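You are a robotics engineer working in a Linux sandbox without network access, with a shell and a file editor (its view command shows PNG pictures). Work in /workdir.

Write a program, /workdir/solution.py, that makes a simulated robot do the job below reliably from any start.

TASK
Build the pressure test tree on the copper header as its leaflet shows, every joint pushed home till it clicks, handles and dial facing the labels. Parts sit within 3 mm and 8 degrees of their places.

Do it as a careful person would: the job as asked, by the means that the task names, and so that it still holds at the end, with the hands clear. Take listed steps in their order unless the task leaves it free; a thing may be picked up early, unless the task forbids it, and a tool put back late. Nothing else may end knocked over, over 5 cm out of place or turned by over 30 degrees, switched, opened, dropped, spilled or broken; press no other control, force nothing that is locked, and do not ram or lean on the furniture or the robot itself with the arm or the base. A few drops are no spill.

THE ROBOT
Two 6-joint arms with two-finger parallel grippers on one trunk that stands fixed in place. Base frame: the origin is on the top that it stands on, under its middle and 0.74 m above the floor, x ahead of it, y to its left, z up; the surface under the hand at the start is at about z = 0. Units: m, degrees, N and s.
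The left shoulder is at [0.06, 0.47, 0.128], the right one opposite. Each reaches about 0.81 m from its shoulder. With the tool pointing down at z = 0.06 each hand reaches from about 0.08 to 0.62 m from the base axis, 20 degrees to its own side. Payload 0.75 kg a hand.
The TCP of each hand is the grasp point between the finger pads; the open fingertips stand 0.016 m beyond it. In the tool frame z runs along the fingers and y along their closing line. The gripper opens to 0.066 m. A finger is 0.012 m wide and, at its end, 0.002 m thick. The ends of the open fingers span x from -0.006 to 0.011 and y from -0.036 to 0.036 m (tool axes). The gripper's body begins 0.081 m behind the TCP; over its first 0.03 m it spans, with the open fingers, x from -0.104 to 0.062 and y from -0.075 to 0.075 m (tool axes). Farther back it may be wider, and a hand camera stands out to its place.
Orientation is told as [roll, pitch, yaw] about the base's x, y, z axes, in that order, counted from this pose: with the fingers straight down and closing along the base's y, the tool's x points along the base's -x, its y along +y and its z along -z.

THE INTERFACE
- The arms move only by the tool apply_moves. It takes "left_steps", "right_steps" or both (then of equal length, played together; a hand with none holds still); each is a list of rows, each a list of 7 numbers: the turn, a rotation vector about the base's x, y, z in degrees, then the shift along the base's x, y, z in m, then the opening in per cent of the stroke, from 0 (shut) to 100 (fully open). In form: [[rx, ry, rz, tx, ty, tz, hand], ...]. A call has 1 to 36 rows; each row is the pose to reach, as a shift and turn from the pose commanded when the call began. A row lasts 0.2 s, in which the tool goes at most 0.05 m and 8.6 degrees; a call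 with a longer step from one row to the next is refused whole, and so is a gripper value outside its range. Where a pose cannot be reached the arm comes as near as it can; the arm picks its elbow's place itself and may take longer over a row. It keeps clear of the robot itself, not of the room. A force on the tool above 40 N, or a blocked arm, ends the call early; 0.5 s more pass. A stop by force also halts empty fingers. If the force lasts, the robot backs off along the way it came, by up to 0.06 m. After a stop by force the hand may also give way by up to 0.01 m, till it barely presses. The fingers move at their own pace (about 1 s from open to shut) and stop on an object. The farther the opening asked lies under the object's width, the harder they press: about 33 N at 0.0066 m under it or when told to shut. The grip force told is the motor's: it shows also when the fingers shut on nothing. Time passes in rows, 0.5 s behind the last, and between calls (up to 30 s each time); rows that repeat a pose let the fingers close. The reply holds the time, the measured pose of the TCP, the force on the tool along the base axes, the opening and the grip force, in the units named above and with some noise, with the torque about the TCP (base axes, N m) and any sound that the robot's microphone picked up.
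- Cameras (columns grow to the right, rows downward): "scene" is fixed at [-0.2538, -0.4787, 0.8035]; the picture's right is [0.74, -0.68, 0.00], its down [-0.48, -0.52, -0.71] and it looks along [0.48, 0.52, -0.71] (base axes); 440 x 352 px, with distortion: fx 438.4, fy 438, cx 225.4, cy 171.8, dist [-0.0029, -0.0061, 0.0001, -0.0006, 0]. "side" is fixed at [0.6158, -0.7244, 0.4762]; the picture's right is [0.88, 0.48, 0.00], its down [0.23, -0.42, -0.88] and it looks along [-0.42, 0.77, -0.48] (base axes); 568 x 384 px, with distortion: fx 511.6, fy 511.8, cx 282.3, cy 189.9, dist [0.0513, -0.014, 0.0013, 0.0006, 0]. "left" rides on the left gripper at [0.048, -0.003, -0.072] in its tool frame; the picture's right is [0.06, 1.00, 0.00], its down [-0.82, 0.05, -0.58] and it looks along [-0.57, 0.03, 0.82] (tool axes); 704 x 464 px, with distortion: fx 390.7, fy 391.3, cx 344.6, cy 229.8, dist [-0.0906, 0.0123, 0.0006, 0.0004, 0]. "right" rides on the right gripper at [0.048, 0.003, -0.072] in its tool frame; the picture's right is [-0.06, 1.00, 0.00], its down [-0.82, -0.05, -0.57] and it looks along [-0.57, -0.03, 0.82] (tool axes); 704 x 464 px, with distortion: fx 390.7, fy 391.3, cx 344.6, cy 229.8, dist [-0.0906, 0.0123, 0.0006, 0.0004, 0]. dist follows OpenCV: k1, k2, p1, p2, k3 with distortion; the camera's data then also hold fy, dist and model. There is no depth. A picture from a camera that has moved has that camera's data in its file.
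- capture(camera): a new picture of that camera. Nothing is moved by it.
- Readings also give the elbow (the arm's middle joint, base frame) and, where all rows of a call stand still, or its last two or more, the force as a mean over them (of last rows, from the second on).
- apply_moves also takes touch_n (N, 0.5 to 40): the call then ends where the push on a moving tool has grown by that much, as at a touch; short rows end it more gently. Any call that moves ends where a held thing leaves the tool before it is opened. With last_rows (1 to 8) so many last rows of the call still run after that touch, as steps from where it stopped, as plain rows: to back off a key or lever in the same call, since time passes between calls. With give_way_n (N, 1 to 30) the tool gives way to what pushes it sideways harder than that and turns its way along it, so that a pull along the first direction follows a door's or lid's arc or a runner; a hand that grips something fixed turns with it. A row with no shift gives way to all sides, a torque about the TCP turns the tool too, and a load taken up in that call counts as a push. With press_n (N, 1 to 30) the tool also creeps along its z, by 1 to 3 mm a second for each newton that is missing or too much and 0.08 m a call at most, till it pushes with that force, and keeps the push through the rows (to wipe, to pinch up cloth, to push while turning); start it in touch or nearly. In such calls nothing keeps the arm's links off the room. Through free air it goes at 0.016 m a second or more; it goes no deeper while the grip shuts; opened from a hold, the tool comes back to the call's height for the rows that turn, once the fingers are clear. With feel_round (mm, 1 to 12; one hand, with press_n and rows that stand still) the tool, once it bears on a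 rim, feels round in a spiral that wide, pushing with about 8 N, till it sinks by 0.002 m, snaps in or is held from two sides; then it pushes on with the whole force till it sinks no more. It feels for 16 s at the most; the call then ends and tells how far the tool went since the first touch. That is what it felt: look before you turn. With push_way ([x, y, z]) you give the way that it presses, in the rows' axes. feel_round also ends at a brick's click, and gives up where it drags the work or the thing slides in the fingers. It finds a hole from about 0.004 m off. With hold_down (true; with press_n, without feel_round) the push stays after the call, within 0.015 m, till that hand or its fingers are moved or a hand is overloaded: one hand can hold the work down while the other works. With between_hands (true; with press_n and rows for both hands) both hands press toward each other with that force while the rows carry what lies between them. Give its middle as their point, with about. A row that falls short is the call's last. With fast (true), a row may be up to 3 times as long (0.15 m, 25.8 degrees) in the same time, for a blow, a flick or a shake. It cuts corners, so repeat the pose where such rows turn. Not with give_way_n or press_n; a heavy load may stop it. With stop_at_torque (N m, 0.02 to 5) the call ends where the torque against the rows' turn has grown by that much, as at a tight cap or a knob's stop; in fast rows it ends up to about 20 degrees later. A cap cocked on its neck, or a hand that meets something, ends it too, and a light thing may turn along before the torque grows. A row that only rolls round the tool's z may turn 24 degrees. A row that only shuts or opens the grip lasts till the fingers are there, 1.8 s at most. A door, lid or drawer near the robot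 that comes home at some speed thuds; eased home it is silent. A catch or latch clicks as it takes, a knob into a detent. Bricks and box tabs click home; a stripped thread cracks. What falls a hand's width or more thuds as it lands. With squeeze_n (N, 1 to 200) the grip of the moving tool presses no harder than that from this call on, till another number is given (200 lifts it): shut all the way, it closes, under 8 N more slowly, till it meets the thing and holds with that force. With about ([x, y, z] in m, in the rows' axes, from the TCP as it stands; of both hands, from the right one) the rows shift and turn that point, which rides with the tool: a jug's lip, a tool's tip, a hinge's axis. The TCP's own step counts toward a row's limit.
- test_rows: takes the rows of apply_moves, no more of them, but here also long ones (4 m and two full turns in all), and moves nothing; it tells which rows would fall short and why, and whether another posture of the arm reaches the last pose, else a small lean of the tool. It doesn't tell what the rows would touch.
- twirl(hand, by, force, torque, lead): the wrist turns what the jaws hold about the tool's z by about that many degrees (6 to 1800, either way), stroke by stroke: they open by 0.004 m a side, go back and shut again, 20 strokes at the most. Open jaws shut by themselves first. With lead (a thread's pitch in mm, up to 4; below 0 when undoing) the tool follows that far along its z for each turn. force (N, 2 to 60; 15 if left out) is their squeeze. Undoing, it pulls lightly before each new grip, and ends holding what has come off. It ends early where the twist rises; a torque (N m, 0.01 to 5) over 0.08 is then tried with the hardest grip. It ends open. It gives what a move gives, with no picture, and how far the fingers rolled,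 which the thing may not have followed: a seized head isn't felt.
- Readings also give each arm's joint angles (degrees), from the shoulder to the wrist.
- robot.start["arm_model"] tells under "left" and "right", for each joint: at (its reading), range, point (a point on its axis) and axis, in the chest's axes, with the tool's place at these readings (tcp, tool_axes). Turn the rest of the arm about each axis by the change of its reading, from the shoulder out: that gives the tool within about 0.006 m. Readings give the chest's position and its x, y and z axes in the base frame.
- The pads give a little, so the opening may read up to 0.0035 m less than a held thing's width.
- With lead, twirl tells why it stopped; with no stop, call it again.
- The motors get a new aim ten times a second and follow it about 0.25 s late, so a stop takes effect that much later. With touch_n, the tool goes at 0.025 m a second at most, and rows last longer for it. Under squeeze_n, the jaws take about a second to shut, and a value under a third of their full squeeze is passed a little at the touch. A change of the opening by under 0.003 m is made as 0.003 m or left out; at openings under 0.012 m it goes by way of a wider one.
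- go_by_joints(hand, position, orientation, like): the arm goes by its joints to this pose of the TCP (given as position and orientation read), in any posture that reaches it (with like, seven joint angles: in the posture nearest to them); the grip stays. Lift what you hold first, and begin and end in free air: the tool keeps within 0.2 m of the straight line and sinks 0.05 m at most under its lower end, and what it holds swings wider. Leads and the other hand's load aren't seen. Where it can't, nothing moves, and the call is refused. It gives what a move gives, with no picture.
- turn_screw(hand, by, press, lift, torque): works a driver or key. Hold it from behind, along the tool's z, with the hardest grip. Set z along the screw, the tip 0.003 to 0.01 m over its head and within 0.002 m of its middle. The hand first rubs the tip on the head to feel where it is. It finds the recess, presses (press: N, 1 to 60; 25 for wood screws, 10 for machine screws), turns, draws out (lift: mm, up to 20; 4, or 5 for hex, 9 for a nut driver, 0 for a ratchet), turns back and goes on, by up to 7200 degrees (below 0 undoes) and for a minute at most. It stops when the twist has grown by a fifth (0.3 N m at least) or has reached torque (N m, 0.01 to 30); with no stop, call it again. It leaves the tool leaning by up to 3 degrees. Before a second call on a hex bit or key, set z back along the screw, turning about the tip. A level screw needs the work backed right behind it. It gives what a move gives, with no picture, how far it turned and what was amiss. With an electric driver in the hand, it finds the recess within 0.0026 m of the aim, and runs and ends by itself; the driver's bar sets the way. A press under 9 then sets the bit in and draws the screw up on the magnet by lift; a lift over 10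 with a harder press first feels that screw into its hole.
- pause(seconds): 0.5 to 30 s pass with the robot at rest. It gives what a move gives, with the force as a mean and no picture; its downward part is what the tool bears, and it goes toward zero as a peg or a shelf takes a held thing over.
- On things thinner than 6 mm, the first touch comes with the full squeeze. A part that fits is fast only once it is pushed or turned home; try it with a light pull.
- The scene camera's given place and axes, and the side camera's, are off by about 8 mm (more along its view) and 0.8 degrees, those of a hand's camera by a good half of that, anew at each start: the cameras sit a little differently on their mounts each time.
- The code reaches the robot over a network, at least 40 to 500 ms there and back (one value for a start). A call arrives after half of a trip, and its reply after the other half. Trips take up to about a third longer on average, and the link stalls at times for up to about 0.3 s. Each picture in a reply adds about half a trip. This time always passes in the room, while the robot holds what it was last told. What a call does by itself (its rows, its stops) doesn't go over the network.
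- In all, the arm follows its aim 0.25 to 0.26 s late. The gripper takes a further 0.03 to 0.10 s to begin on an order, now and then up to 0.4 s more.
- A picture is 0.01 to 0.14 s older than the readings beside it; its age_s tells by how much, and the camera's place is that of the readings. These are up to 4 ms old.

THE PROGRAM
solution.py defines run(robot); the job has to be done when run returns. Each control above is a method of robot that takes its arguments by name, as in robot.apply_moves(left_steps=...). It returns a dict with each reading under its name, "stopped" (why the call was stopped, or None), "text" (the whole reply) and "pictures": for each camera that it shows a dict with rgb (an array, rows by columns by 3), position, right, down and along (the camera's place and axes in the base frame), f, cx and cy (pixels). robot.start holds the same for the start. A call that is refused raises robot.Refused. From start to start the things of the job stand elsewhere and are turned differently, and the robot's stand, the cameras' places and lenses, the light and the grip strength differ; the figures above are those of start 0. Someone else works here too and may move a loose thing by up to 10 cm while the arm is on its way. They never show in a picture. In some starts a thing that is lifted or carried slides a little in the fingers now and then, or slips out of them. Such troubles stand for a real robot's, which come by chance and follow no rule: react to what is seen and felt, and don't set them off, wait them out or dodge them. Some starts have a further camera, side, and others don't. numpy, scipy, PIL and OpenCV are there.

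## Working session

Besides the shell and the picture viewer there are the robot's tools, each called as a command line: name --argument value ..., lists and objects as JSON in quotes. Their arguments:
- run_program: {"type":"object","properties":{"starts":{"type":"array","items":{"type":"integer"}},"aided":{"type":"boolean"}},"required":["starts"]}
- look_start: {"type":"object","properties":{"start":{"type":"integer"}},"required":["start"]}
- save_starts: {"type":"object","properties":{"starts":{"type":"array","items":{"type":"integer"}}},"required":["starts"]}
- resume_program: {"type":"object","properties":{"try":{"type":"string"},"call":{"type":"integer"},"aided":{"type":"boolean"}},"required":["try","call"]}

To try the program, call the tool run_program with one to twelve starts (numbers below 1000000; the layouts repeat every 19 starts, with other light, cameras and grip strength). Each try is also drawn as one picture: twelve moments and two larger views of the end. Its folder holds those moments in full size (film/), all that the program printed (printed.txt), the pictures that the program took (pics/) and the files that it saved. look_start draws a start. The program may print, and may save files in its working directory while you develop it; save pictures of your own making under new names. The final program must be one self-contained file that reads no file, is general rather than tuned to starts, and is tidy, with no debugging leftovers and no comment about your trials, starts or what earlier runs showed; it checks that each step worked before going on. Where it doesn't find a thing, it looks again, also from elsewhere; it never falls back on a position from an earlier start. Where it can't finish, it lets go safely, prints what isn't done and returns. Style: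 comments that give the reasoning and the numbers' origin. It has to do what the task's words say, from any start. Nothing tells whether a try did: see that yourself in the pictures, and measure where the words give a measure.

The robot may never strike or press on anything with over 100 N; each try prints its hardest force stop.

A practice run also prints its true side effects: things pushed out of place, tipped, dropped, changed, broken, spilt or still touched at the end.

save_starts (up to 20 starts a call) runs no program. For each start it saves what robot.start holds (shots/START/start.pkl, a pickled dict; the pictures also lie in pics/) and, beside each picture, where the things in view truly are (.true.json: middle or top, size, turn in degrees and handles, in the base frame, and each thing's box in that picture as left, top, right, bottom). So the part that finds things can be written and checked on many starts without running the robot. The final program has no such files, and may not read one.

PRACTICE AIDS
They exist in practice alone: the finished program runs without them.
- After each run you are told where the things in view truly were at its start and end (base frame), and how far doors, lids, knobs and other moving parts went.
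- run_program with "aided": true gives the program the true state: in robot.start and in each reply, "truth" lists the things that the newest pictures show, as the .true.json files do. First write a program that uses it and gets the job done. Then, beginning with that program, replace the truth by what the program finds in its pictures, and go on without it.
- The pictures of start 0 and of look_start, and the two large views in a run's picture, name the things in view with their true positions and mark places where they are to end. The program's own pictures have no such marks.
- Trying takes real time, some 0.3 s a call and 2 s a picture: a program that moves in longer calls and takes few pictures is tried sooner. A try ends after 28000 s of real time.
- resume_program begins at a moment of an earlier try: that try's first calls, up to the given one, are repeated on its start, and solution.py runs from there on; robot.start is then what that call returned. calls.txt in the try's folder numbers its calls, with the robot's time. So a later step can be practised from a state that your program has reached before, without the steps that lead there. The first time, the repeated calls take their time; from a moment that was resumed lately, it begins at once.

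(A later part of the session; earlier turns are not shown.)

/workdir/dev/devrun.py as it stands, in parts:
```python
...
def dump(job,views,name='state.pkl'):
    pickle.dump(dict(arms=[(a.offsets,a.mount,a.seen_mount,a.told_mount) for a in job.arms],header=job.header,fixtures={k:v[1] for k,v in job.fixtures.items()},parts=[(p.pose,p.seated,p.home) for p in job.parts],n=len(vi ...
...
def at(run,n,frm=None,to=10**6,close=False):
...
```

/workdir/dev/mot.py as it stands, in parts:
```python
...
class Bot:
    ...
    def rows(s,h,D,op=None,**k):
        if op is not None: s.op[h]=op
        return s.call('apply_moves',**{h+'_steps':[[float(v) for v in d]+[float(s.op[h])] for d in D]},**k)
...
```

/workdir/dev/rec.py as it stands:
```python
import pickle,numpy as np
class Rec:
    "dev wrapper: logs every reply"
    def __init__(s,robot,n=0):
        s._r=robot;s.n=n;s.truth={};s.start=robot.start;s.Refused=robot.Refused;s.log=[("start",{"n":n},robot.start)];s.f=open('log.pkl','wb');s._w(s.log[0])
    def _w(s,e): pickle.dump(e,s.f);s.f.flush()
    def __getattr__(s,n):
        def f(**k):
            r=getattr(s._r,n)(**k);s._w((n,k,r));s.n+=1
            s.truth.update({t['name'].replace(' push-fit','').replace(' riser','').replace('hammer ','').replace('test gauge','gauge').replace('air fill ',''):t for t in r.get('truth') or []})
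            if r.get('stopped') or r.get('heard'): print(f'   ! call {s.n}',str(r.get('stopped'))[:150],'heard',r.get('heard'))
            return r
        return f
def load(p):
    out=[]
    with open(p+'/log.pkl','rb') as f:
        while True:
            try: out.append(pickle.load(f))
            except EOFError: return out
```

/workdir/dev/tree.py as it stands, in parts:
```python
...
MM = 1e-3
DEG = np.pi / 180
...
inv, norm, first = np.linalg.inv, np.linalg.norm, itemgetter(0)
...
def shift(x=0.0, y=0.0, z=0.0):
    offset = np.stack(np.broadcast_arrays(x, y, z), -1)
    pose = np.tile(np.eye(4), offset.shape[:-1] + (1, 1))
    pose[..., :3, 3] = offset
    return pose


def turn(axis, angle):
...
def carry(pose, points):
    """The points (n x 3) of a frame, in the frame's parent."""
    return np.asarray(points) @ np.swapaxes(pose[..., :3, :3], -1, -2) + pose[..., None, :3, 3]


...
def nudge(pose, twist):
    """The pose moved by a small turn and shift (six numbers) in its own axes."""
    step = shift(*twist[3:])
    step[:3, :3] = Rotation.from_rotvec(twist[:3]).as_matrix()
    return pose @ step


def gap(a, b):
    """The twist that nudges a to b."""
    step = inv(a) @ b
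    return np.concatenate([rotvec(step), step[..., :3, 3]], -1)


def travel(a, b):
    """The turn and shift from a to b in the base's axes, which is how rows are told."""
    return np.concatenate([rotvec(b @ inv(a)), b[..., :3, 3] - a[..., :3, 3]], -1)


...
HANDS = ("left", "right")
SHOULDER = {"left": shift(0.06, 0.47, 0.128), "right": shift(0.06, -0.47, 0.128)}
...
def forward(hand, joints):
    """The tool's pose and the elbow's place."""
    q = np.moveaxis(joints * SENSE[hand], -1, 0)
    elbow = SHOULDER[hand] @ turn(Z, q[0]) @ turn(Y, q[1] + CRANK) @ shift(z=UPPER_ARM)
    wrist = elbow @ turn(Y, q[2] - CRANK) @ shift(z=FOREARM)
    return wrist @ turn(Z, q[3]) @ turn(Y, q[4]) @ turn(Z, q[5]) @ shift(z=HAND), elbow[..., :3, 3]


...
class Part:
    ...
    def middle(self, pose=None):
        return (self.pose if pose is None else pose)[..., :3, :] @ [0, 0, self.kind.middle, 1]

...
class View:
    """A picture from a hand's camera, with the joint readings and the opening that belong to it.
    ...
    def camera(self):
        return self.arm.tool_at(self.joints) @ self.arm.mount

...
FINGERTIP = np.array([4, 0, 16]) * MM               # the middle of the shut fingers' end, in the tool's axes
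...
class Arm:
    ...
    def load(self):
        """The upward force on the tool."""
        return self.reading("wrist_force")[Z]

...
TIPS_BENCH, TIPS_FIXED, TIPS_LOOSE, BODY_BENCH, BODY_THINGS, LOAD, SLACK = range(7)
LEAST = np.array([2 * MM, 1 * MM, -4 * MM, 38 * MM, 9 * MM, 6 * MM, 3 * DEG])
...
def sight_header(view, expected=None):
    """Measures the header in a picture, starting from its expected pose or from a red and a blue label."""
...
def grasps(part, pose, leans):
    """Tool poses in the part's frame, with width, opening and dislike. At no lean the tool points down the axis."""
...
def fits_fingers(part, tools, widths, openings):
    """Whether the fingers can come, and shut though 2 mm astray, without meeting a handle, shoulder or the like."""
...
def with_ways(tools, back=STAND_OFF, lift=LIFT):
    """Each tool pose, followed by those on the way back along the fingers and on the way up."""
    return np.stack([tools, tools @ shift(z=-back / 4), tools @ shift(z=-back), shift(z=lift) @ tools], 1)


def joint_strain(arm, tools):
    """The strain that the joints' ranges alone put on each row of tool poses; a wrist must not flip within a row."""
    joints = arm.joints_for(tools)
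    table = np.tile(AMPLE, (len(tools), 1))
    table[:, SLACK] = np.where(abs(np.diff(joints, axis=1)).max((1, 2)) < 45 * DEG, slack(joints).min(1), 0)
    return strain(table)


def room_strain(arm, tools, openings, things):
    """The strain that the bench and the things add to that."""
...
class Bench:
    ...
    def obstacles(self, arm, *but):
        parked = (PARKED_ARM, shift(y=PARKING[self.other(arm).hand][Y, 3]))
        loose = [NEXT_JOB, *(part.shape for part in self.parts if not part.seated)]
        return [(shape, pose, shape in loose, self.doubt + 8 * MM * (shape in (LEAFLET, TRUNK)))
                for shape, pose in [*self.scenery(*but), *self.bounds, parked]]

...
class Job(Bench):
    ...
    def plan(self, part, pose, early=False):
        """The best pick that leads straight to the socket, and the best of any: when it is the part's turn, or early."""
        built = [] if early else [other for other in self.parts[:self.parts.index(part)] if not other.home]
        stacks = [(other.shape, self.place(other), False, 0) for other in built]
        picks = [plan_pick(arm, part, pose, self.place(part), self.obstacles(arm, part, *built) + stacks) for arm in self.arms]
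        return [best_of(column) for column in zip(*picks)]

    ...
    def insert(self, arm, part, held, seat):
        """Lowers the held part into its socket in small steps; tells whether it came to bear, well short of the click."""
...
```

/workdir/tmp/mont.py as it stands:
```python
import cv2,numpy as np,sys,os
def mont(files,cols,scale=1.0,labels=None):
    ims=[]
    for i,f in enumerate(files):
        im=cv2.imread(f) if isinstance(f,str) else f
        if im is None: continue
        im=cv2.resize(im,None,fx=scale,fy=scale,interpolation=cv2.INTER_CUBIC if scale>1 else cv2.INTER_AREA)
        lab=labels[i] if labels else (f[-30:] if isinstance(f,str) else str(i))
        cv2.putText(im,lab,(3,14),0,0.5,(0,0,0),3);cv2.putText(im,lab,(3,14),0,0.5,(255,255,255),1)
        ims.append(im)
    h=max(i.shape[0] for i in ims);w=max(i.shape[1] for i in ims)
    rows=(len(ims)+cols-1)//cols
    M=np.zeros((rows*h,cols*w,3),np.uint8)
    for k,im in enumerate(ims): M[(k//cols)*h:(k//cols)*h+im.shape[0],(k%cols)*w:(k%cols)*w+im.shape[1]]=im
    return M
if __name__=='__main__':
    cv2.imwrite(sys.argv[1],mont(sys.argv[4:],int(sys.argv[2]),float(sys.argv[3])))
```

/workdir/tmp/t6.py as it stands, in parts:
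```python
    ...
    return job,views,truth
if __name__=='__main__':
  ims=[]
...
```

```bash
cd /workdir; export OMP_NUM_THREADS=1 OPENBLAS_NUM_THREADS=1; python tmp/b1.py 026_start0 358 | head -24; python tmp/b1.py 026_start0 358 | tail -2;  python tmp/b1.py 026_start29 689 | tail -14
```

```text
stopped in row 3 (right hand): the arm was blocked; the commanded pose is now the measured one 1.400000000000091
time_s: 722.2
left_position: [0.2666, 0.4461, 0.2772]
left_orientation: [-0.9, 3.4, 3.1]
left_wrist_force: [0.7, 0.2, 0.4]
left_wrist_torque: [0.02, -0.03, 0.04]
left_opening: 0.0661
left_grip_force: 0.1
left_joint angles: [5.3, -25.6, 0.0, 105.6, 1.4, 103.2, 8.7]
left_elbow: [-0.016, 0.477, 0.4238]
right_position: [0.2914, 0.0865, 0.1114]
right_orientation: [-66.2, -82.9, 96.5]
right_wrist_force: [-0.3, -0.2, -2.7]
right_wrist_torque: [0.23, -0.26, -0.01]
right_opening: 0.0258
right_grip_force: 33.5
right_joint angles: [82.6, 39.5, 0.0, 92.4, -114.9, 60.9, 130.9]
right_elbow: [0.0901, -0.235, 0.3219]
right joints allow a turn about the tool's z of: [40.0, -300.0]
chest position: [0.0, -0.0, 0.128]
chest axes: [[1.0, 0.0, 0.0], [0.0, 1.0, 0.0], [0.0, 0.0, 1.0]]
stops so far: 1
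stopped in row 3 (right hand): the arm was blocked; the commanded pose is now the measured one
other [0.27 0.45 0.28] [  5.27 -25.66 105.61   1.42 103.27   8.68]
end [297.44  82.29 110.16] [  82.64   39.5    92.38 -114.95   60.93  130.97] [('red pipe', 5), ('blue pipe', 24)] bench 52
[-0.3 -0.2 -2.7] [ 0.23 -0.26 -0.01] [  82.6   39.5    0.    92.4 -114.9   60.9  130.9]
21 [149.72   2.97 135.5 ] [76.2  23.52 75.18  8.2  77.47 75.52] [('blue valve', 51), ('arrestor', 54)] bench 194
22 [148.47  -3.16 129.56] [75.96 22.09 78.66  8.79 74.95 80.74] [('blue valve', 45), ('white valve', 60)] bench 188
23 [147.16  -9.7  123.59] [75.73 20.67 82.11  9.36 72.44 85.93] [('blue valve', 40), ('white valve', 47)] bench 182
24 [145.8  -16.64 117.59] [75.5  19.26 85.54  9.94 69.95 91.08] [('white valve', 40), ('blue valve', 42)] bench 176
25 [144.4  -23.97 111.57] [75.27 17.86 88.95 10.51 67.47 96.2 ] [('white valve', 36), ('blue valve', 52)] bench 170
26 [142.96 -31.68 105.54] [ 75.04  16.46  92.34  11.08  65.01 101.3 ] [('white valve', 30), ('blue valve', 63)] bench 164
27 [141.49 -39.76  99.5 ] [ 74.81  15.07  95.71  11.64  62.56 106.36] [('white valve', 31), ('blue valve', 62)] bench 158
28 [139.99 -48.21  93.46] [ 74.58  13.69  99.07  12.21  60.12 111.41] [('white valve', 33), ('blue valve', 57)] bench 153
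29 [138.46 -57.01  87.42] [ 74.35  12.32 102.41  12.77  57.69 116.43] [('white valve', 41), ('blue valve', 54)] bench 148
30 [136.92 -66.17  81.38] [ 74.13  10.95 105.74  13.33  55.27 121.43] [('white valve', 51), ('blue valve', 54)] bench 143
31 [135.35 -75.68  75.35] [ 73.9    9.58 109.06  13.88  52.87 126.41] [('HEADER', 63), ('TRUNK', 79)] bench 135
32 [133.78 -85.53  69.33] [ 73.68   8.22 112.36  14.44  50.46 131.38] [('HEADER', 58), ('PIPE_BLOCK', 71)] bench 127
end [164.36  37.94  69.52] [ 75.37  62.23  20.29   9.7  117.67 140.45] [('red valve', 9), ('blue valve', 26)] bench 102
[-1.  -3.4 -2. ] [-0.09  0.02  0.  ] [ 75.4  71.4   0.    1.7  10.8 126.9 142.3]
```

```bash
cd /workdir; export OMP_NUM_THREADS=1 OPENBLAS_NUM_THREADS=1; python tmp/b1.py 026_start24 483 | cut -c1-200| grep -v "^left\|^chest" | awk 'NR<16 || NR%3==0'; python tmp/b1.py 026_start29 689 | cut -c1-200| grep -v "^left\|^chest" | head -36
```

```text
None 5.800000000000068
time_s: 813.6
right_position: [0.551, -0.0345, 0.3057]
right_orientation: [-71.5, -12.8, 76.5]
right_wrist_force: [0.2, 0.7, -2.0]
right_wrist_torque: [-0.06, 0.05, -0.04]
right_opening: 0.0257
right_grip_force: 33.0
right_joint angles: [56.9, 54.0, 0.0, 14.2, -63.7, 76.0, -15.4]
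right_elbow: [0.2121, -0.237, 0.2557]
right hand out of reach, approached as far as the arm can: row 21 (row 21: the arm is stretched; short by 0.01 m and 3.0 degrees)
right joints allow a turn about the tool's z of: [190.0, -160.0]
other [0.27 0.45 0.29] [  5.54 -27.68 104.9   -1.87 101.94   1.85]
from [395.48  67.27  69.7 ] [57.42 55.96 30.7   3.05 77.93 78.68] [('white valve', 16), ('red valve', 17)] bench 116
1 [406.37  61.93  74.73] [57.42 55.51 30.7  -0.48 77.65 74.69] [('white valve', 12), ('red valve', 23)] bench 119
4 [438.43  45.52  94.44] [ 57.42  54.15  30.7  -11.09  76.78  62.67] [('white valve', 33), ('blue valve', 42)] bench 138
7 [468.56  28.79 120.86] [ 57.42  52.79  30.7  -21.74  75.92  50.61] [('LEAFLET', 66), ('TRUNK', 230)] bench 153
10 [495.49  12.03 153.56] [ 57.42  51.42  30.7  -32.41  75.05  38.52] [('LEAFLET', 61), ('TRUNK', 232)] bench 170
13 [518.09  -4.43 191.81] [ 57.42  50.05  30.7  -43.12  74.18  26.4 ] [('LEAFLET', 65), ('TRUNK', 234)] bench 188
16 [535.36 -20.24 234.67] [ 57.42  48.68  30.7  -53.83  73.31  14.27] [('LEAFLET', 73), ('TRUNK', 236)] bench 206
19 [546.56 -35.07 280.97] [ 57.42  47.31  30.7  -64.54  72.44   2.14] [('LEAFLET', 88), ('TRUNK', 237)] bench 231
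22 [551.21 -48.58 329.42] [ 57.42  45.94  30.7  -75.24  71.56  -9.98] [('LEAFLET', 110), ('TRUNK', 239)] bench 254
25 [549.15 -60.45 378.66] [ 57.42  44.58  30.7  -85.9   70.7  -22.05] [('LEAFLET', 167), ('TRUNK', 241)] bench 260
28 [540.52 -70.42 427.31] [ 57.42  43.22  30.7  -96.52  69.83 -34.07] [('TRUNK', 241), ('HEADER', 1000)] bench 266
31 [523.44 -76.22 472.3 ] [  57.79   41.02   32.1  -106.35   69.03  -45.21] [('TRUNK', 238), ('HEADER', 1000)] bench 276
34 [467.23 -65.12 484.28] [  63.32   27.07   52.84 -106.35   69.03  -45.21] [('TRUNK', 201), ('HEADER', 1000)] bench 329
end [553.06 -38.28 303.87] [ 56.92  53.77  14.68 -63.76  75.91 -15.21] [('LEAFLET', 95), ('TRUNK', 229)] bench 218
stopped in row 32 (right hand): the arm was blocked; the commanded pose is now the measured one 7.5
time_s: 1136.7
right_position: [0.1629, 0.042, 0.0692]
right_orientation: [-20.4, -8.9, -60.5]
right_wrist_force: [-1.0, -3.4, -2.0]
right_wrist_torque: [-0.09, 0.02, 0.0]
right_opening: 0.051
right_grip_force: 32.8
right_joint angles: [75.4, 71.4, 0.0, 1.7, 10.8, 126.9, 142.3]
right_elbow: [0.137, -0.1761, 0.1669]
right joints allow a turn about the tool's z of: [0.0, 0.0]
stops so far: 1
stopped in row 32 (right hand): the arm was blocked; the commanded pose is now the measured one
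other [0.27 0.45 0.27] [  5.22 -27.44 107.27   0.93 100.41   3.99]
from [156.25  41.31  77.08] [ 79.91  61.09  20.33  -0.99 117.31  -6.88] [('red valve', 35), ('blue valve', 44)] bench 127
1 [156.31  41.6   96.72] [ 79.91  58.66  20.92  -0.99 117.31  -6.88] [('red valve', 37), ('blue valve', 51)] bench 151
2 [156.22  41.14 116.35] [ 79.91  56.23  21.51  -0.99 117.31  -6.88] [('TRUNK', 64), ('HEADER', 81)] bench 174
3 [156.01  39.94 135.95] [ 79.91  53.8   22.11  -0.99 117.31  -6.88] [('TRUNK', 62), ('HEADER', 1000)] bench 195
4 [155.66  37.99 155.49] [ 79.91  51.35  22.71  -0.99 117.31  -6.88] [('TRUNK', 60), ('HEADER', 1000)] bench 216
5 [155.17  35.3  174.93] [ 79.91  48.9   23.31  -0.99 117.31  -6.88] [('TRUNK', 57), ('HEADER', 1000)] bench 237
6 [154.56  31.87 194.26] [ 79.91  46.45  23.91  -0.99 117.31  -6.88] [('TRUNK', 55), ('HEADER', 1000)] bench 253
7 [155.05  32.59 194.43] [ 79.69  44.72  27.07  -0.43 114.88  -1.87] [('TRUNK', 56), ('HEADER', 1000)] bench 259
8 [155.57  33.61 191.15] [ 79.42  43.12  30.64   0.22 112.06   3.96] [('TRUNK', 59), ('HEADER', 1000)] bench 256
9 [155.91  34.13 187.73] [ 79.16  41.53  34.18   0.86 109.27   9.74] [('TRUNK', 62), ('HEADER', 1000)] bench 253
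10 [156.08  34.15 184.18] [ 78.9   39.96  37.7    1.5  106.5   15.48] [('TRUNK', 67), ('HEADER', 1000)] bench 250
11 [156.1   33.69 180.52] [ 78.65  38.41  41.18   2.14 103.75  21.16] [('TRUNK', 72), ('HEADER', 1000)] bench 246
12 [155.97  32.77 176.75] [ 78.39  36.86  44.63   2.77 101.03  26.79] [('arrestor', 56), ('TRUNK', 77)] bench 242
13 [155.72  31.41 172.88] [78.14 35.33 48.05  3.39 98.33 32.38] [('arrestor', 44), ('TRUNK', 80)] bench 238
14 [155.35  29.6  168.92] [77.89 33.82 51.44  4.01 95.65 37.92] [('arrestor', 34), ('TRUNK', 80)] bench 233
15 [154.87  27.38 164.88] [77.64 32.31 54.81  4.62 92.99 43.41] [('arrestor', 28), ('TRUNK', 77)] bench 228
16 [154.3   24.74 160.77] [77.4  30.82 58.15  5.23 90.35 48.87] [('arrestor', 28), ('TRUNK', 74)] bench 223
17 [153.65  21.71 156.58] [77.16 29.34 61.46  5.83 87.74 54.28] [('arrestor', 32), ('TRUNK', 72)] bench 218
18 [152.93  18.3  152.34] [76.91 27.87 64.75  6.43 85.14 59.65] [('arrestor', 33), ('TRUNK', 70)] bench 213
19 [152.02  13.96 147.27] [76.67 26.41 68.16  7.03 82.57 64.98] [('arrestor', 32), ('TRUNK', 69)] bench 207
20 [150.9    8.68 141.41] [76.43 24.96 71.68  7.62 80.01 70.27] [('arrestor', 39), ('blue valve', 55)] bench 200
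21 [149.72   2.97 135.5 ] [76.2  23.52 75.18  8.2  77.47 75.52] [('blue valve', 51), ('arrestor', 54)] bench 194
```

```bash
cd /workdir; export OMP_NUM_THREADS=1 OPENBLAS_NUM_THREADS=1; cat > tmp/b2.py <<'EOF'
import sys; sys.path.insert(0,'/workdir/dev');sys.path.insert(0,'/workdir/tmp')
from devrun import *
run,a,b=sys.argv[1],int(sys.argv[2]),int(sys.argv[3])
L=load('/workdir/runs/'+run);n0=L[0][1].get('n',0)
for n in range(a,b+1):
    name,k,r=L[n-n0]
    hs=[h for h in HANDS if h+'_steps' in k]
    if not hs: print(n,name,k);continue
    h=hs[0];rows=np.array(k[h+'_steps']);l=rows[-1]*[1,1,1,1e3,1e3,1e3,1]
    print(n,h[0],len(rows),l.round(1),'->',np.round(np.array(r[h+'_position'])*1e3,1),r[h+'_orientation'],'F',r[h+'_wrist_force'],r[h+'_wrist_torque'],'q',r[h+'_joint angles'],r[h+'_opening'],(r['stopped'] or '')[:70],[x[:100] for x in r['text'].split('\n') if 'reach' in x or 'short' in x], {a:b for a,b in k.items() if 'steps' not in a} or '')
EOF
python tmp/b2.py 026_start0 352 364; python - <<'EOF'
import sys; sys.path.insert(0,'/workdir/dev')
from devrun import *
import glob,re,collections
c=collections.Counter()
for run in sorted(glob.glob('/workdir/runs/02[3-6]_*')):
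    for i,(n,k,r) in enumerate(load(run)):
        for x in r.get('text','').split('\n'):
            if ('reach' in x or 'short' in x or 'itself' in x): print(run[-11:],i,x[:170])
EOF
```

```text
352 r 3 [-0.1 -0.1 -0.2  0.2 -0.1 -3.5  0. ] -> [290.6  86.1 116.1] [-86.6, -85.2, 117.5] F [-0.1, -0.4, 0.1] [-0.02, 0.02, -0.02] q [82.6, 39.7, 0.0, 93.1, -117.9, 62.7, 134.7] 0.0255  [] 
353 r 3 [ 0.2 -0.1 -0.2  0.1 -0.  -2.   0. ] -> [290.9  85.7 114.9] [-90.8, -85.3, 121.3] F [1.5, 0.6, 0.7] [0.01, 0.05, 0.09] q [82.6, 40.1, 0.0, 92.9, -118.0, 63.3, 135.0] 0.0255  [] 
354 r 3 [ 0.1  0.1  0.1 -0.1  0.2 -2.   0. ] -> [291.   86.  111.7] [-90.1, -85.3, 120.6] F [1.0, -0.4, -0.2] [0.01, 0.01, 0.04] q [82.6, 40.5, 0.0, 92.8, -118.0, 63.5, 135.3] 0.0255  [] 
355 r 3 [-0. -0. -0.  0. -0. 10.  0.] -> [291.   86.1 111.2] [-88.5, -84.7, 119.0] F [1.8, 4.2, -1.6] [0.11, -0.12, 0.01] q [82.7, 40.5, 0.0, 92.8, -117.9, 63.4, 134.6] 0.0255  [] 
356 r 4 [ 0.4  0.1 -0.   0.  -0.1 22.6  0. ] -> [291.4  86.3 111.4] [-71.3, -83.7, 101.9] F [4.1, 8.8, -11.9] [0.39, -0.51, -0.1] q [82.6, 39.7, 0.0, 92.7, -116.1, 61.5, 132.4] 0.0255  [] 
357 r 5 [ 1.5 -0.8 -0.  -0.2 -0.3 34.4  0. ] -> [291.1  86.5 111.4] [-70.7, -82.8, 101.4] F [3.0, 13.4, -14.4] [0.56, -0.38, 0.04] q [82.6, 39.6, 0.0, 92.6, -115.8, 61.1, 131.2] 0.0255  [] 
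358 r 6 [ 2.1 -0.7 -0.1  0.  -0.5 46.5  0. ] -> [291.4  86.5 111.4] [-66.2, -82.9, 96.5] F [-0.3, -0.2, -2.7] [0.23, -0.26, -0.01] q [82.6, 39.5, 0.0, 92.4, -114.9, 60.9, 130.9] 0.0258 stopped in row 3 (right hand): the arm was blocked; the commanded pose [] 
359 capture {'camera': 'right'}
360 r 35 [-141.6 -110.1    1.9   -0.9   -0.9  102.3    0. ] -> [291.3  86.5 110. ] [-69.3, -80.6, 100.2] F [0.0, -0.4, 0.6] [0.04, 0.04, 0.07] q [82.5, 39.3, 0.0, 92.8, -115.2, 60.2, 128.9] 0.0261 stopped in row 7 (right hand): the arm was blocked; the commanded pose [] 
361 capture {'camera': 'right'}
362 r 35 [-138.5 -111.     1.4   -0.8   -0.9  104.8    0. ] -> [289.4  91.5 203.5] [83.6, 84.0, -49.5] F [1.3, 3.8, -1.6] [0.08, -0.02, -0.07] q [77.4, 24.6, 0.0, 100.0, -133.4, 44.3, -42.8] 0.0255  [] 
363 capture {'camera': 'right'}
364 r 3 [ 2.6 -2.3 -1.2  1.  -5.7 -6.5  0. ] -> [290.6  83.2 212.2] [124.8, 83.2, -9.5] F [-0.4, 1.4, -0.4] [-0.08, 0.05, 0.05] q [77.4, 24.5, 0.0, 101.8, -137.1, 49.8, -39.0] 0.0255  [] 
023_start21 89 right hand out of reach, approached as far as the arm can: row 12 (row 12: the arm is stretched; short by 0.02 m and 3.0 degrees)
024_start21 150 left hand out of reach, approached as far as the arm can: row 1 (row 1: the arm would meet the robot's body; short by 0.011 m and 6.0 degrees)
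025_start21 766 right hand out of reach, approached as far as the arm can: row 28 (row 28: the arm is stretched; short by 0.006 m and 3.0 degrees)
026_start24 483 right hand out of reach, approached as far as the arm can: row 21 (row 21: the arm is stretched; short by 0.01 m and 3.0 degrees)
026_start29 671 right hand out of reach, approached as far as the arm can: row 1 (row 1: joint 3 at its end (1 is at the shoulder); short by 0.01 m and 2.0 degrees)
026_start29 673 right hand out of reach, approached as far as the arm can: row 2 (row 2: joint 3 at its end (1 is at the shoulder); short by 0.004 m and 3.0 degrees)
026_start29 675 right hand out of reach, approached as far as the arm can: row 4 (row 4: joint 3 at its end (1 is at the shoulder); short by 0.018 m and 2.0 degrees)
026_start29 677 right hand out of reach, approached as far as the arm can: row 2 (row 2: joint 3 at its end (1 is at the shoulder); short by 0.002 m and 4.0 degrees)
026_start29 679 right hand out of reach, approached as far as the arm can: row 2 (row 2: joint 3 at its end (1 is at the shoulder); short by 0.001 m and 5.0 degrees)
026_start29 681 right hand out of reach, approached as far as the arm can: row 3 (row 3: joint 3 at its end (1 is at the shoulder); short by 0.005 m and 6.0 degrees)
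026_start29 683 right hand out of reach, approached as far as the arm can: row 4 (row 4: joint 3 at its end (1 is at the shoulder); short by 0.007 m and 6.0 degrees)
026_start29 685 right hand out of reach, approached as far as the arm can: row 3 (row 3: joint 3 at its end (1 is at the shoulder); short by 0.003 m and 6.0 degrees)
026_start29 687 right hand out of reach, approached as far as the arm can: row 2 (row 2: joint 3 at its end (1 is at the shoulder); short by 0.002 m and 5.0 degrees)
026_start29 690 right hand out of reach, approached as far as the arm can: row 1 (row 1: joint 2, 3, 5 at its end (1 is at the shoulder); short by 0.02 m and 1.0 degrees)
026_start29 692 right hand out of reach, approached as far as the arm can: row 1 (row 1: the arm is stretched; short by 0.018 m and 4.0 degrees)
```

```bash
cd /workdir; export OMP_NUM_THREADS=1 OPENBLAS_NUM_THREADS=1; cat tmp/c1.py; python - <<'EOF'
import sys; sys.path.insert(0,'/workdir/dev')
from devrun import *
job,views,truth=at('026_start29',717,10**6,717)
g=job.parts[7];print(g.pose,g.middle(),truth['gauge']['centre'],len(g.missed))
print(job.plan(g,g.pose))
for arm in job.arms:
    part=g;pose=g.pose;things=job.obstacles(arm,g)
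    tools, widths, openings, costs = grasps(part, pose, range(0,181,15))
    pd=-(pose @ tools)[:, Z, Z];ok=pd>0.4;print(ok.sum())
    js=joint_strain(arm, with_ways(pose @ tools));ok&=np.isfinite(js);print('joint',ok.sum())
    ok&=carry(pose @ tools, [FINGERTIP])[:, 0, Z] > LEAST[TIPS_BENCH];print('tip',ok.sum())
    i=np.flatnonzero(ok)
    if len(i):
        rs=room_strain(arm, with_ways(pose @ tools[i])[:, :2], openings[i], things);print('room',np.isfinite(rs).sum())
        ff=fits_fingers(part, tools[i], widths[i], openings[i]);print('fits',ff.sum(),(ff&np.isfinite(rs)).sum())
import glob
for run in ['026_start0','026_start8','026_start24','026_start29','024_start21']:
    ck=min(int(f.split('_')[-1][:-4]) for f in glob.glob(f'runs/{run}/ck_*.pkl'))
    job,_,truth=at(run,ck,10**6,ck)
    print(run,job.header[:2,3]/MM,np.degrees(np.arctan2(job.header[1,0],job.header[0,0])),[a.offsets/DEG for a in job.arms])
    L=load('/workdir/runs/'+run);print(L[0][2]['chest position'],L[0][2]['chest axes'], L[0][2]['arm_model']['left'] if run=='026_start8' else '')
EOF
```

```text
import sys; sys.path.insert(0,'/workdir/dev');sys.path.insert(0,'/workdir/tmp')
from devrun import *
from mont import mont
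run=sys.argv[1]
L=load('/workdir/runs/'+run);job=Job(Still(L[0][2]));views=[];last=L[0][2]
for n,k,r in L[1:]:
    if 'left_position' in r: last=r
    if n=='capture':
        a=job.arms[HANDS.index(k['camera'])];p=r['pictures'][a.hand]
        views.append(View(a,p,backward(a.hand,camera_pose(p)@inv(a.told_mount)),last[a.hand+'_opening']));views[-1].rgb=p['rgb']
views=views[2:int(sys.argv[2]) if len(sys.argv)>2 else None]
for a in job.arms:
    print(a.hand,measure_mount(a,[v for v in views[:14] if v.arm is a][-6:]),gap(a.told_mount,a.mount)/np.repeat([DEG,MM],3))
for v in views: sight_header(v)
h,good=calibrate(job.arms,views)
print(h[:2,3],[a.offsets/DEG for a in job.arms])
for i,v in enumerate(views):
    print(i,v.arm.hand,bool(v.header),v in good,v.header and travel(h,v.camera@v.header[0])/np.repeat([DEG,MM],3))
cv2.imwrite('tmp/m.png',mont([v.rgb[:,:,::-1].copy() for v in views],6,0.36,[f'{i} {v.arm.hand[0]} {bool(v.header)} {v in good}' for i,v in enumerate(views)]))
job.link.readings=last
for a in job.arms:
    a.blind=cv2.dilate(views[0].hidden([]).astype('u1'),np.ones((15,15),'u1'))>0
    print(a.hand,a.joints/DEG,a.tool[:3,3],clearances(a,a.joints[None],a.opening,job.obstacles(a))/MM)
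    g=a.joints_for(PARKING[a.hand]@FINGERS_DOWN);print('park',g/DEG,clearances(a,g[None],a.opening,job.obstacles(a))/MM)
    t=time.time();p=find_path(a,g,job.obstacles(a),None,job.random);print(p is None,time.time()-t)
    j,s,st=job.viewpoints(a,carry(h,HEADER_MARKS),(0.19,0.3),90*DEG);print(len(j),((s.mean(1)>=.8)&(st.min(1)>.4)).sum())
[[ 0.15 -0.47 -0.87  0.19]
 [-0.05  0.87 -0.48 -0.05]
 [ 0.99  0.12  0.11  0.  ]
 [ 0.    0.    0.    1.  ]] [ 0.13 -0.08  0.01] [0.151, -0.069, 0.011] 1
[None, None]
996
joint 492
tip 100
room 0
fits 88 0
996
joint 768
tip 170
room 0
fits 126 0
026_start0 [301.74   0.71] -0.2540993004934772 [array([ 0.84, -0.06,  0.11, -1.75, -1.44, -2.64]), array([-0.53, -0.1 ,  0.05,  0.94,  0.01,  2.89])]
[0.0, -0.0, 0.128] [[1.0, -0.0002, 0.0], [0.0002, 1.0, 0.0], [0.0, 0.0, 1.0]] 
026_start8 [310.29 100.62] 0.2310087564419213 [array([-1.39,  0.01, -0.05,  3.07, -2.  , -0.54]), array([-0.97,  0.13, -0.11,  2.41, -2.07, -0.23])]
[0.0, -0.0002, 0.128] [[1.0, -0.0002, 0.0], [0.0002, 1.0, 0.0], [0.0, 0.0, 1.0]] {'at': [52.55, 19.98, 0.0, 60.77, 0.01, 100.12, 52.2], 'range': [[-175.0, 175.0], [-104.0, 70.0], [0.0, 0.0], [2.0, 178.0], [-175.0, 175.0], [-105.0, 126.0], [-175.0, 175.0]], 'point': [[0.06, 0.47, -0.048], [0.06, 0.47, 0.0], [0.06, 0.47, 0.0], [0.1564, 0.3442, 0.2616], [0.2764, 0.1875, 0.2938], [0.3364, 0.1091, 0.3098], [0.3354, 0.1104, 0.2051]], 'axis': [[0.0, 0.0, -1.0], [0.7939, 0.6081, 0.0], [0.0, 0.0, 0.0], [0.7939, 0.6081, 0.0], [-0.6002, 0.7836, -0.1606], [0.7939, 0.6081, -0.0002], [0.0095, -0.0121, 0.9999]], 'slides': [False, False, False, False, False, False, False], 'tcp': [0.3346, 0.1115, 0.1101], 'tool_axes': [[-0.9999, 0.0052, 0.0088], [0.0053, 0.9999, 0.012], [-0.0087, 0.0121, -0.9999]]}
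026_start24 [301.53  -2.5 ] -0.1518932515396087 [array([-1.02,  0.02, -0.02,  2.97, -0.28,  3.42]), array([-0.28,  0.35, -0.37, -0.21,  0.57, -0.62])]
[0.0002, 0.0001, 0.1281] [[1.0, -0.0002, 0.0], [0.0002, 1.0, 0.0], [0.0, 0.0, 1.0]] 
026_start29 [298.02  -1.75] -0.20820314742003365 [array([ 0.85, -0.03,  0.42, -1.31, -0.85,  2.05]), array([-0.1 ,  0.08,  0.01, -0.41,  1.08, -3.11])]
[-0.0, 0.0001, 0.1281] [[1.0, -0.0002, 0.0], [0.0002, 1.0, 0.0], [0.0, 0.0, 1.0]] 
024_start21 [300.98 203.81] 0.6285465623674871 [array([ 0.07,  0.14,  0.16, -1.97,  0.52, -0.57]), array([-0.17,  0.15, -0.64,  2.19, -1.53,  1.59])]
[-0.0001, -0.0, 0.1279] [[1.0, 0.0, 0.0], [0.0, 1.0, 0.0], [0.0, 0.0, 1.0]] 
```

```bash
cd /workdir; export OMP_NUM_THREADS=1 OPENBLAS_NUM_THREADS=1; python tmp/s1.py 026_start29 703 717 gauge; cp tmp/m.png tmp/m2.png; cat > tmp/c2.py <<'EOF'
import sys; sys.path.insert(0,'/workdir/dev');sys.path.insert(0,'/workdir/tmp')
from devrun import *
import glob
for run in sys.argv[1:]:
    ck=min(int(f.split('_')[-1][:-4]) for f in glob.glob(f'runs/{run}/ck_*.pkl'))
    job,views,truth=at(run,ck,0,ck);views=views[2:]
    for v in views:
        v.light=View(v.arm,dict(rgb=v.rgb,f=v.arm.lens.focal[0],cx=0,cy=0),v.joints,0.066).light
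        sight_header(v,job.header)
    print(run,job.header[:2,3]/MM,[gap(a.seen_mount,a.mount)/np.repeat([DEG,MM],3) for a in job.arms])
    for i,v in enumerate(views):
        if v.header: print(v.call,v.arm.hand[0],travel(job.header,v.camera@v.header[0])/np.repeat([DEG,MM],3),(v.joints/DEG).round())
    for p in job.parts:
        if p.pose is not None and p.name in truth: print(p.name,(p.middle()-truth[p.name]['centre'])/MM,truth[p.name]['centre'])
EOF
python tmp/c2.py 026_start8
```

```text
[0.151, -0.069, 0.011] 4
708 [-21.33  -4.84  14.  ] [-21.6   -9.15   5.14] 0.62 0.53 [0.91 3.  ] False
708 [-21.33  -4.84  14.  ] [-21.36  -9.98   4.83] 0.44 0.44 [0.69 3.  ] False
708 [-22.2   -5.84   0.  ] [-20.61 -11.73  -0.05] 0.89 0.66 [0.91 3.  ] True
708 [-22.2   -5.84   0.  ] [-20.51 -12.21  -0.2 ] 0.63 0.52 [0.23 3.  ] True
717 [-19.16 -14.84  14.  ] [-19.88 -12.23   6.35] 0.34 0.41 [0.45 3.  ] False
717 [-19.16 -14.84  14.  ] [-19.73 -12.74   5.55] 0.46 0.41 [0.68 3.  ] False
717 [-20.73 -15.86   0.  ] [-20.62 -11.87  -0.04] 0.89 0.65 [0.91 3.  ] True
717 [-20.73 -15.86   0.  ] [-20.52 -12.3   -0.5 ] 0.77 0.53 [0.23 3.  ] True
708 [-20.07 -17.22  14.  ] [-20.95 -10.97   4.34] 0.45 0.42 [0.5 3. ] False
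708 [-20.07 -17.22  14.  ] [-20.11 -11.91   5.37] 0.53 0.51 [0.68 3.  ] False
715 [-20.25 -15.49  14.  ] [-19.71 -12.68   5.28] 0.5 0.4 [0.68 3.  ] False
715 [-20.25 -15.49  14.  ] [-20.08 -11.86   5.74] 0.4 0.41 [0.69 3.  ] False
026_start8 [310.29 100.62] [array([-0.14, -0.09, -0.06,  0.85,  0.67,  0.84]), array([-0.24,  0.04,  0.03, -0.09,  1.25, -0.11])]
9 l [ 0.19 -0.17  0.04  0.09  0.37  0.38] [ 52.  18.  69.   5.  69. 102.]
19 l [ 0.01 -0.1   0.1   0.25 -0.03 -0.36] [  72.   27.   57.  -34.   94. -117.]
21 l [ 0.12 -0.23  0.02  0.01 -0.04  0.37] [  57.   12.   80.  -36.   95. -100.]
39 r [-0.52  0.58 -0.26  0.04  0.09 -1.07] [  87.   -7.  101.  -26.   58. -140.]
44 l [ 0.14 -0.35 -0.03  0.23  0.58  1.21] [ 25.  14.  91.  22. 109. -27.]
46 l [ 0.17 -0.29  0.05  0.04  0.73  0.56] [ 31. -13. 116.  15.  73. -90.]
48 l [ 0.   -0.09  0.07  0.25  0.01  0.11] [  52.   15.   84.    1.   85. -156.]
50 l [ 0.01 -0.12  0.    0.58 -0.01  0.05] [  57.   34.   46.   -3.  107. -149.]
52 l [ 0.04  0.77  0.13 -0.5  -0.16 -0.7 ] [  94.    2.  109.  -58.   77. -121.]
55 l [ 0.11  0.63  0.04 -0.    0.05 -0.48] [70. 13. 83. -3. 88. 39.]
57 l [ 0.09  0.66  0.09 -0.17  0.07 -0.53] [ 78.  -8. 111. -18.  71. 121.]
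59 l [ 0.11 -0.2  -0.11 -0.2  -0.05  0.05] [ 31.  10.  93.  36.  68. 160.]
61 l [ 0.14 -0.47  0.    0.12  0.66  0.51] [ 11. -19. 132.  50.  61. 159.]
63 l [-0.05 -0.21 -0.11  0.87 -0.42  0.51] [ 45.  43.  41.  36. 101. 143.]
66 r [-0.14 -0.29 -0.01 -0.43 -0.52  0.64] [43. 10. 93. 45. 72. 26.]
68 r [-0.11 -0.31  0.    0.4  -0.79  0.88] [ 43.  30.  64.  35.  92. -23.]
70 r [-0.11 -0.3   0.07  1.09 -0.51  0.86] [ 49.  43.  35.  22.  96. -62.]
72 r [-0.37 -0.02 -0.13  0.04 -0.71  0.58] [ 69.  14.  79. -18.  76. -66.]
74 r [-0.35  0.42 -0.19 -0.24 -0.01 -0.26] [ 83.  33.  48. -38. 104. -67.]
76 r [-0.5   0.07 -0.19  0.07 -0.86 -0.37] [  66.   -1.  100.   -9.   42. -168.]
79 r [-0.38  0.57 -0.16 -0.67 -0.06 -0.16] [ 82.  27.  63.  -9.  77. 100.]
81 r [-0.4   0.34 -0.21  0.11 -0.54 -0.27] [ 70.   3.  98.  17.  35. 127.]
83 r [-0.09 -0.25  0.05 -0.05 -0.16  0.39] [ 45.  33.  57.  45.  73. 125.]
85 r [-0.24  0.37 -0.03  0.23  0.05  0.26] [ 78.  44.  27. -12.  87. 146.]
red pipe [11.43 -0.09 12.22] [0.29, -0.092, 0.036]
blue pipe [11.57 -1.32 -0.48] [0.22, -0.092, 0.036]
white pipe [11.67  0.51 -1.46] [0.36, -0.092, 0.036]
red valve [10.26  1.16 -6.69] [0.424, 0.299, 0.021]
blue valve [12.3   1.13 -5.72] [0.087, 0.216, 0.02]
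white valve [ 8.56 -4.87 -2.8 ] [0.385, 0.073, 0.017]
arrestor [ 8.19 -8.84 -1.57] [0.144, -0.004, 0.013]
gauge [22.58 16.5   0.15] [0.172, 0.151, 0.011]
nipple [13.33  1.66  2.82] [0.183, -0.208, 0.011]
```

View /workdir/tmp/m2.png

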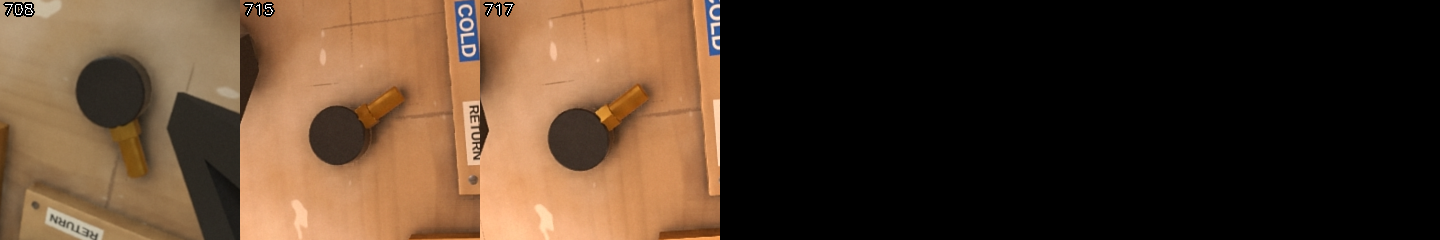

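```bash
cd /workdir; export OMP_NUM_THREADS=1 OPENBLAS_NUM_THREADS=1; cat > tmp/c3.py <<'EOF'
import sys; sys.path.insert(0,'/workdir/dev');sys.path.insert(0,'/workdir/tmp')
from devrun import *
import glob,os
def data(run):
    f=f'tmp/cal_{run}.pkl'
    if not os.path.exists(f):
        ck=min(int(f.split('_')[-1][:-4]) for f in glob.glob(f'runs/{run}/ck_*.pkl'))
        job,views,truth=at(run,ck,0,ck);views=views[2:]
        for v in views: sight_header(v,job.header)
        views=[v for v in views if v.header]
        hy=truth['blue pipe']['centre'][1]+0.192
        pickle.dump(dict(hand=np.array([HANDS.index(v.arm.hand) for v in views]),joints=np.array([v.joints for v in views]),seen=np.array([v.header[0] for v in views]),known=np.array([v.header[1] for v in views]),
          mounts=[a.seen_mount for a in job.arms],off=[a.offsets for a in job.arms],header=job.header,hy=hy,call=[v.call for v in views]),open(f,'wb'))
    return pickle.load(open(f,'rb'))
def fit(d,fix=False,base=0,show=False):
    floor=np.diag([0.06*DEG]*3+[0.2*MM]*3)**2
    W=np.array([np.linalg.cholesky(inv(inv(k+np.eye(6))+floor)).T for k in d['known']])
    def cams(x):
        C=np.zeros_like(d['seen']);b=[]
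        for h,(o,t,bs) in enumerate(x[3:].reshape(2,3,6)):
            m=d['hand']==h;M=nudge(d['mounts'][h],t)
            S=SHOULDER[HANDS[h]]
            C[m]=nudge(S,bs)@inv(S)@forward(HANDS[h],d['joints'][m]+o)[0]@M
            b+=[o/(2.5*DEG),gap(inv(d['mounts'][h]),inv(M))/np.repeat([.25*DEG,.5*MM],3),bs/np.repeat([.5*DEG,8*MM],3)/(base+1e-4)]
        H=shift(*x[:2])@turn(Z,x[2])
        b.append((x[:3]-[.3,d['hy'],0])*(1e5 if fix else 0))
        return C,H,np.concatenate(b)
    def f(x):
        C,H,b=cams(x);return np.r_[(W@gap(d['seen'],inv(C)@H)[...,None]).ravel(),b]
    x=np.r_[.3,d['hy'],0,np.concatenate([np.r_[o,np.zeros(12)] for o in d['off']])]
    r=least_squares(f,x,x_scale=.01,loss='soft_l1');x=r.x;C,H,b=cams(x)
    res=travel(H,C@d['seen'])/np.repeat([DEG,MM],3)
    sd=np.sqrt(np.diag(inv(r.jac.T@r.jac)))[:3]/[MM,MM,DEG]
    print(f'fix={fix} base={base} cost {r.cost:.0f} n {len(C)}',(x[:3]-[.3,d['hy'],0])/[MM,MM,DEG],'sd',sd,'rms',np.sqrt((res**2).mean(0)))
    for o,t,bs in x[3:].reshape(2,3,6): print('      ',o/DEG,bs/np.repeat([DEG,MM],3) if base else '')
    if show:
        for c,h,e,j,cam in zip(d['call'],d['hand'],res,d['joints'],C): print(c,h,e,(j/DEG).round(),((cam[:3,3]-H[:3,3])/MM).round())
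if __name__=='__main__':
  for run in sys.argv[1:]:
    print(run);d=data(run);fit(d);fit(d,True);fit(d,True,1)
EOF
python tmp/c3.py 026_start8 026_start0 026_start24 026_start29 024_start21
```

```text
026_start8
fix=False base=0 cost 54 n 24 [10.29  0.62  0.23] sd [0.4  0.3  0.06] rms [0.24 0.38 0.11 0.39 0.43 0.56]
       [-1.39  0.02 -0.05  3.07 -2.   -0.54] 
       [-0.97  0.13 -0.11  2.41 -2.07 -0.23] 
fix=True base=0 cost 277 n 24 [ 0. -0. -0.] sd [0.01 0.01 0.  ] rms [0.5  0.65 0.2  0.88 1.39 1.55]
       [-0.4  -0.51  1.02  3.32 -2.21  0.02] 
       [-0.09  0.08  0.48  2.46 -2.13  0.73] 
fix=True base=1 cost 34 n 24 [0. 0. 0.] sd [0.01 0.01 0.  ] rms [0.1  0.34 0.06 0.28 0.41 0.51]
       [-1.01  0.25 -0.12  3.07 -2.08 -0.45] [-0.1   0.04  0.04 -8.35  1.58  1.2 ]
       [-0.72  0.45 -0.21  2.37 -2.24  0.17] [ 0.25 -0.13 -0.03 -9.31 -2.97 -0.16]
026_start0
fix=False base=0 cost 33 n 26 [ 1.74  0.71 -0.25] sd [0.33 0.22 0.05] rms [0.2  0.33 0.08 0.29 0.33 0.53]
       [ 0.84 -0.06  0.11 -1.75 -1.44 -2.64] 
       [-0.53 -0.1   0.05  0.94  0.01  2.89] 
fix=True base=0 cost 71 n 26 [ 0.  0. -0.] sd [0.01 0.01 0.  ] rms [0.26 0.35 0.15 0.43 0.38 0.54]
       [ 1.02 -0.18  0.24 -1.67 -1.53 -2.31] 
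       [-0.38 -0.08  0.16  0.92  0.07  2.86] 
fix=True base=1 cost 26 n 26 [ 0.  0. -0.] sd [0.01 0.01 0.  ] rms [0.16 0.35 0.07 0.27 0.26 0.5 ]
       [ 0.53 -0.1   0.12 -1.77 -1.42 -2.7 ] [-0.06  0.24 -0.02 -3.73 -2.06 -0.04]
       [-0.3  -0.13  0.02  0.92  0.08  2.85] [ 0.11  0.1  -0.01  0.28 -1.49 -1.3 ]
026_start24
fix=False base=0 cost 87 n 29 [ 1.53 -2.5  -0.15] sd [0.32 0.23 0.05] rms [0.26 0.33 0.12 0.49 0.44 0.52]
       [-1.02  0.02 -0.02  2.97 -0.28  3.42] 
       [-0.28  0.35 -0.37 -0.21  0.57 -0.62] 
fix=True base=0 cost 142 n 29 [ 0. -0. -0.] sd [0.01 0.01 0.  ] rms [0.36 0.3  0.09 0.64 0.63 0.73]
       [-0.96 -0.22  0.44  2.92 -0.29  3.6 ] 
       [-0.02  0.47 -0.58 -0.18  0.56 -0.57] 
fix=True base=1 cost 64 n 29 [ 0. -0. -0.] sd [0.01 0.01 0.  ] rms [0.15 0.3  0.09 0.44 0.42 0.55]
       [-0.9   0.45 -0.17  2.98 -0.32  3.62] [-0.31 -0.05  0.03 -1.34  3.92  0.33]
       [ 0.01  0.35 -0.44 -0.18  0.58 -0.55] [ 0.12 -0.02  0.    0.61  0.61 -1.36]
026_start29
fix=False base=0 cost 70 n 27 [-1.65 -1.78 -0.27] sd [0.33 0.24 0.05] rms [0.22 0.25 0.09 0.36 0.49 0.7 ]
       [ 0.81 -0.06  0.44 -1.3  -0.88  1.95] 
       [-0.14  0.08  0.   -0.4   1.08 -3.1 ] 
fix=True base=0 cost 118 n 27 [-0. -0. -0.] sd [0.01 0.01 0.  ] rms [0.24 0.28 0.13 0.57 0.7  0.95]
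       [ 0.55 -0.13  0.57 -1.29 -0.87  1.95] 
       [-0.18  0.22 -0.27 -0.47  1.04 -3.34] 
fix=True base=1 cost 65 n 27 [-0. -0. -0.] sd [0.01 0.01 0.  ] rms [0.21 0.27 0.09 0.33 0.43 0.7 ]
       [ 0.43 -0.11  0.5  -1.32 -0.87  1.87] [-0.03  0.06 -0.02 -1.03 -0.14 -0.23]
       [ 0.08 -0.11  0.06 -0.42  1.12 -3.16] [ 0.01  0.14  0.    3.69  1.23 -1.09]
024_start21Traceback (most recent call last):
  File "/workdir/tmp/c3.py", line 40, in <module>
    print(run);d=data(run);fit(d);fit(d,True);fit(d,True,1)
                           ~~~^^^
  File "/workdir/tmp/c3.py", line 31, in fit
    r=least_squares(f,x,x_scale=.01,loss='soft_l1');x=r.x;C,H,b=cams(x)
    return func(*args, **kwargs)
    vector_fun = VectorFunction(
        fun_wrapped,
    ...<6 lines>...
        workers=workers
    )
    self._update_fun()
    ~~~~~~~~~~~~~~~~^^
    self.f = self.fun_wrapped(xp_copy(self.x))
             ~~~~~~~~~~~~~~~~^^^^^^^^^^^^^^^^^
    return np.atleast_1d(self.fun(x))
                         ~~~~~~~~^^^
    return self.f(x, *self.args, **self.kwargs)
           ~~~~~~^^^^^^^^^^^^^^^^^^^^^^^^^^^^^^
  File "/workdir/tmp/c3.py", line 29, in f
    C,H,b=cams(x);return np.r_[(W@gap(d['seen'],inv(C)@H)[...,None]).ravel(),b]
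          ~~~~^^^
  File "/workdir/tmp/c3.py", line 23, in cams
    C[m]=nudge(S,bs)@inv(S)@forward(HANDS[h],d['joints'][m]+o)[0]@M
                                             ~~~~~~~~~~~~~~^~
ValueError: operands could not be broadcast together with shapes (0,) (6,) 
```

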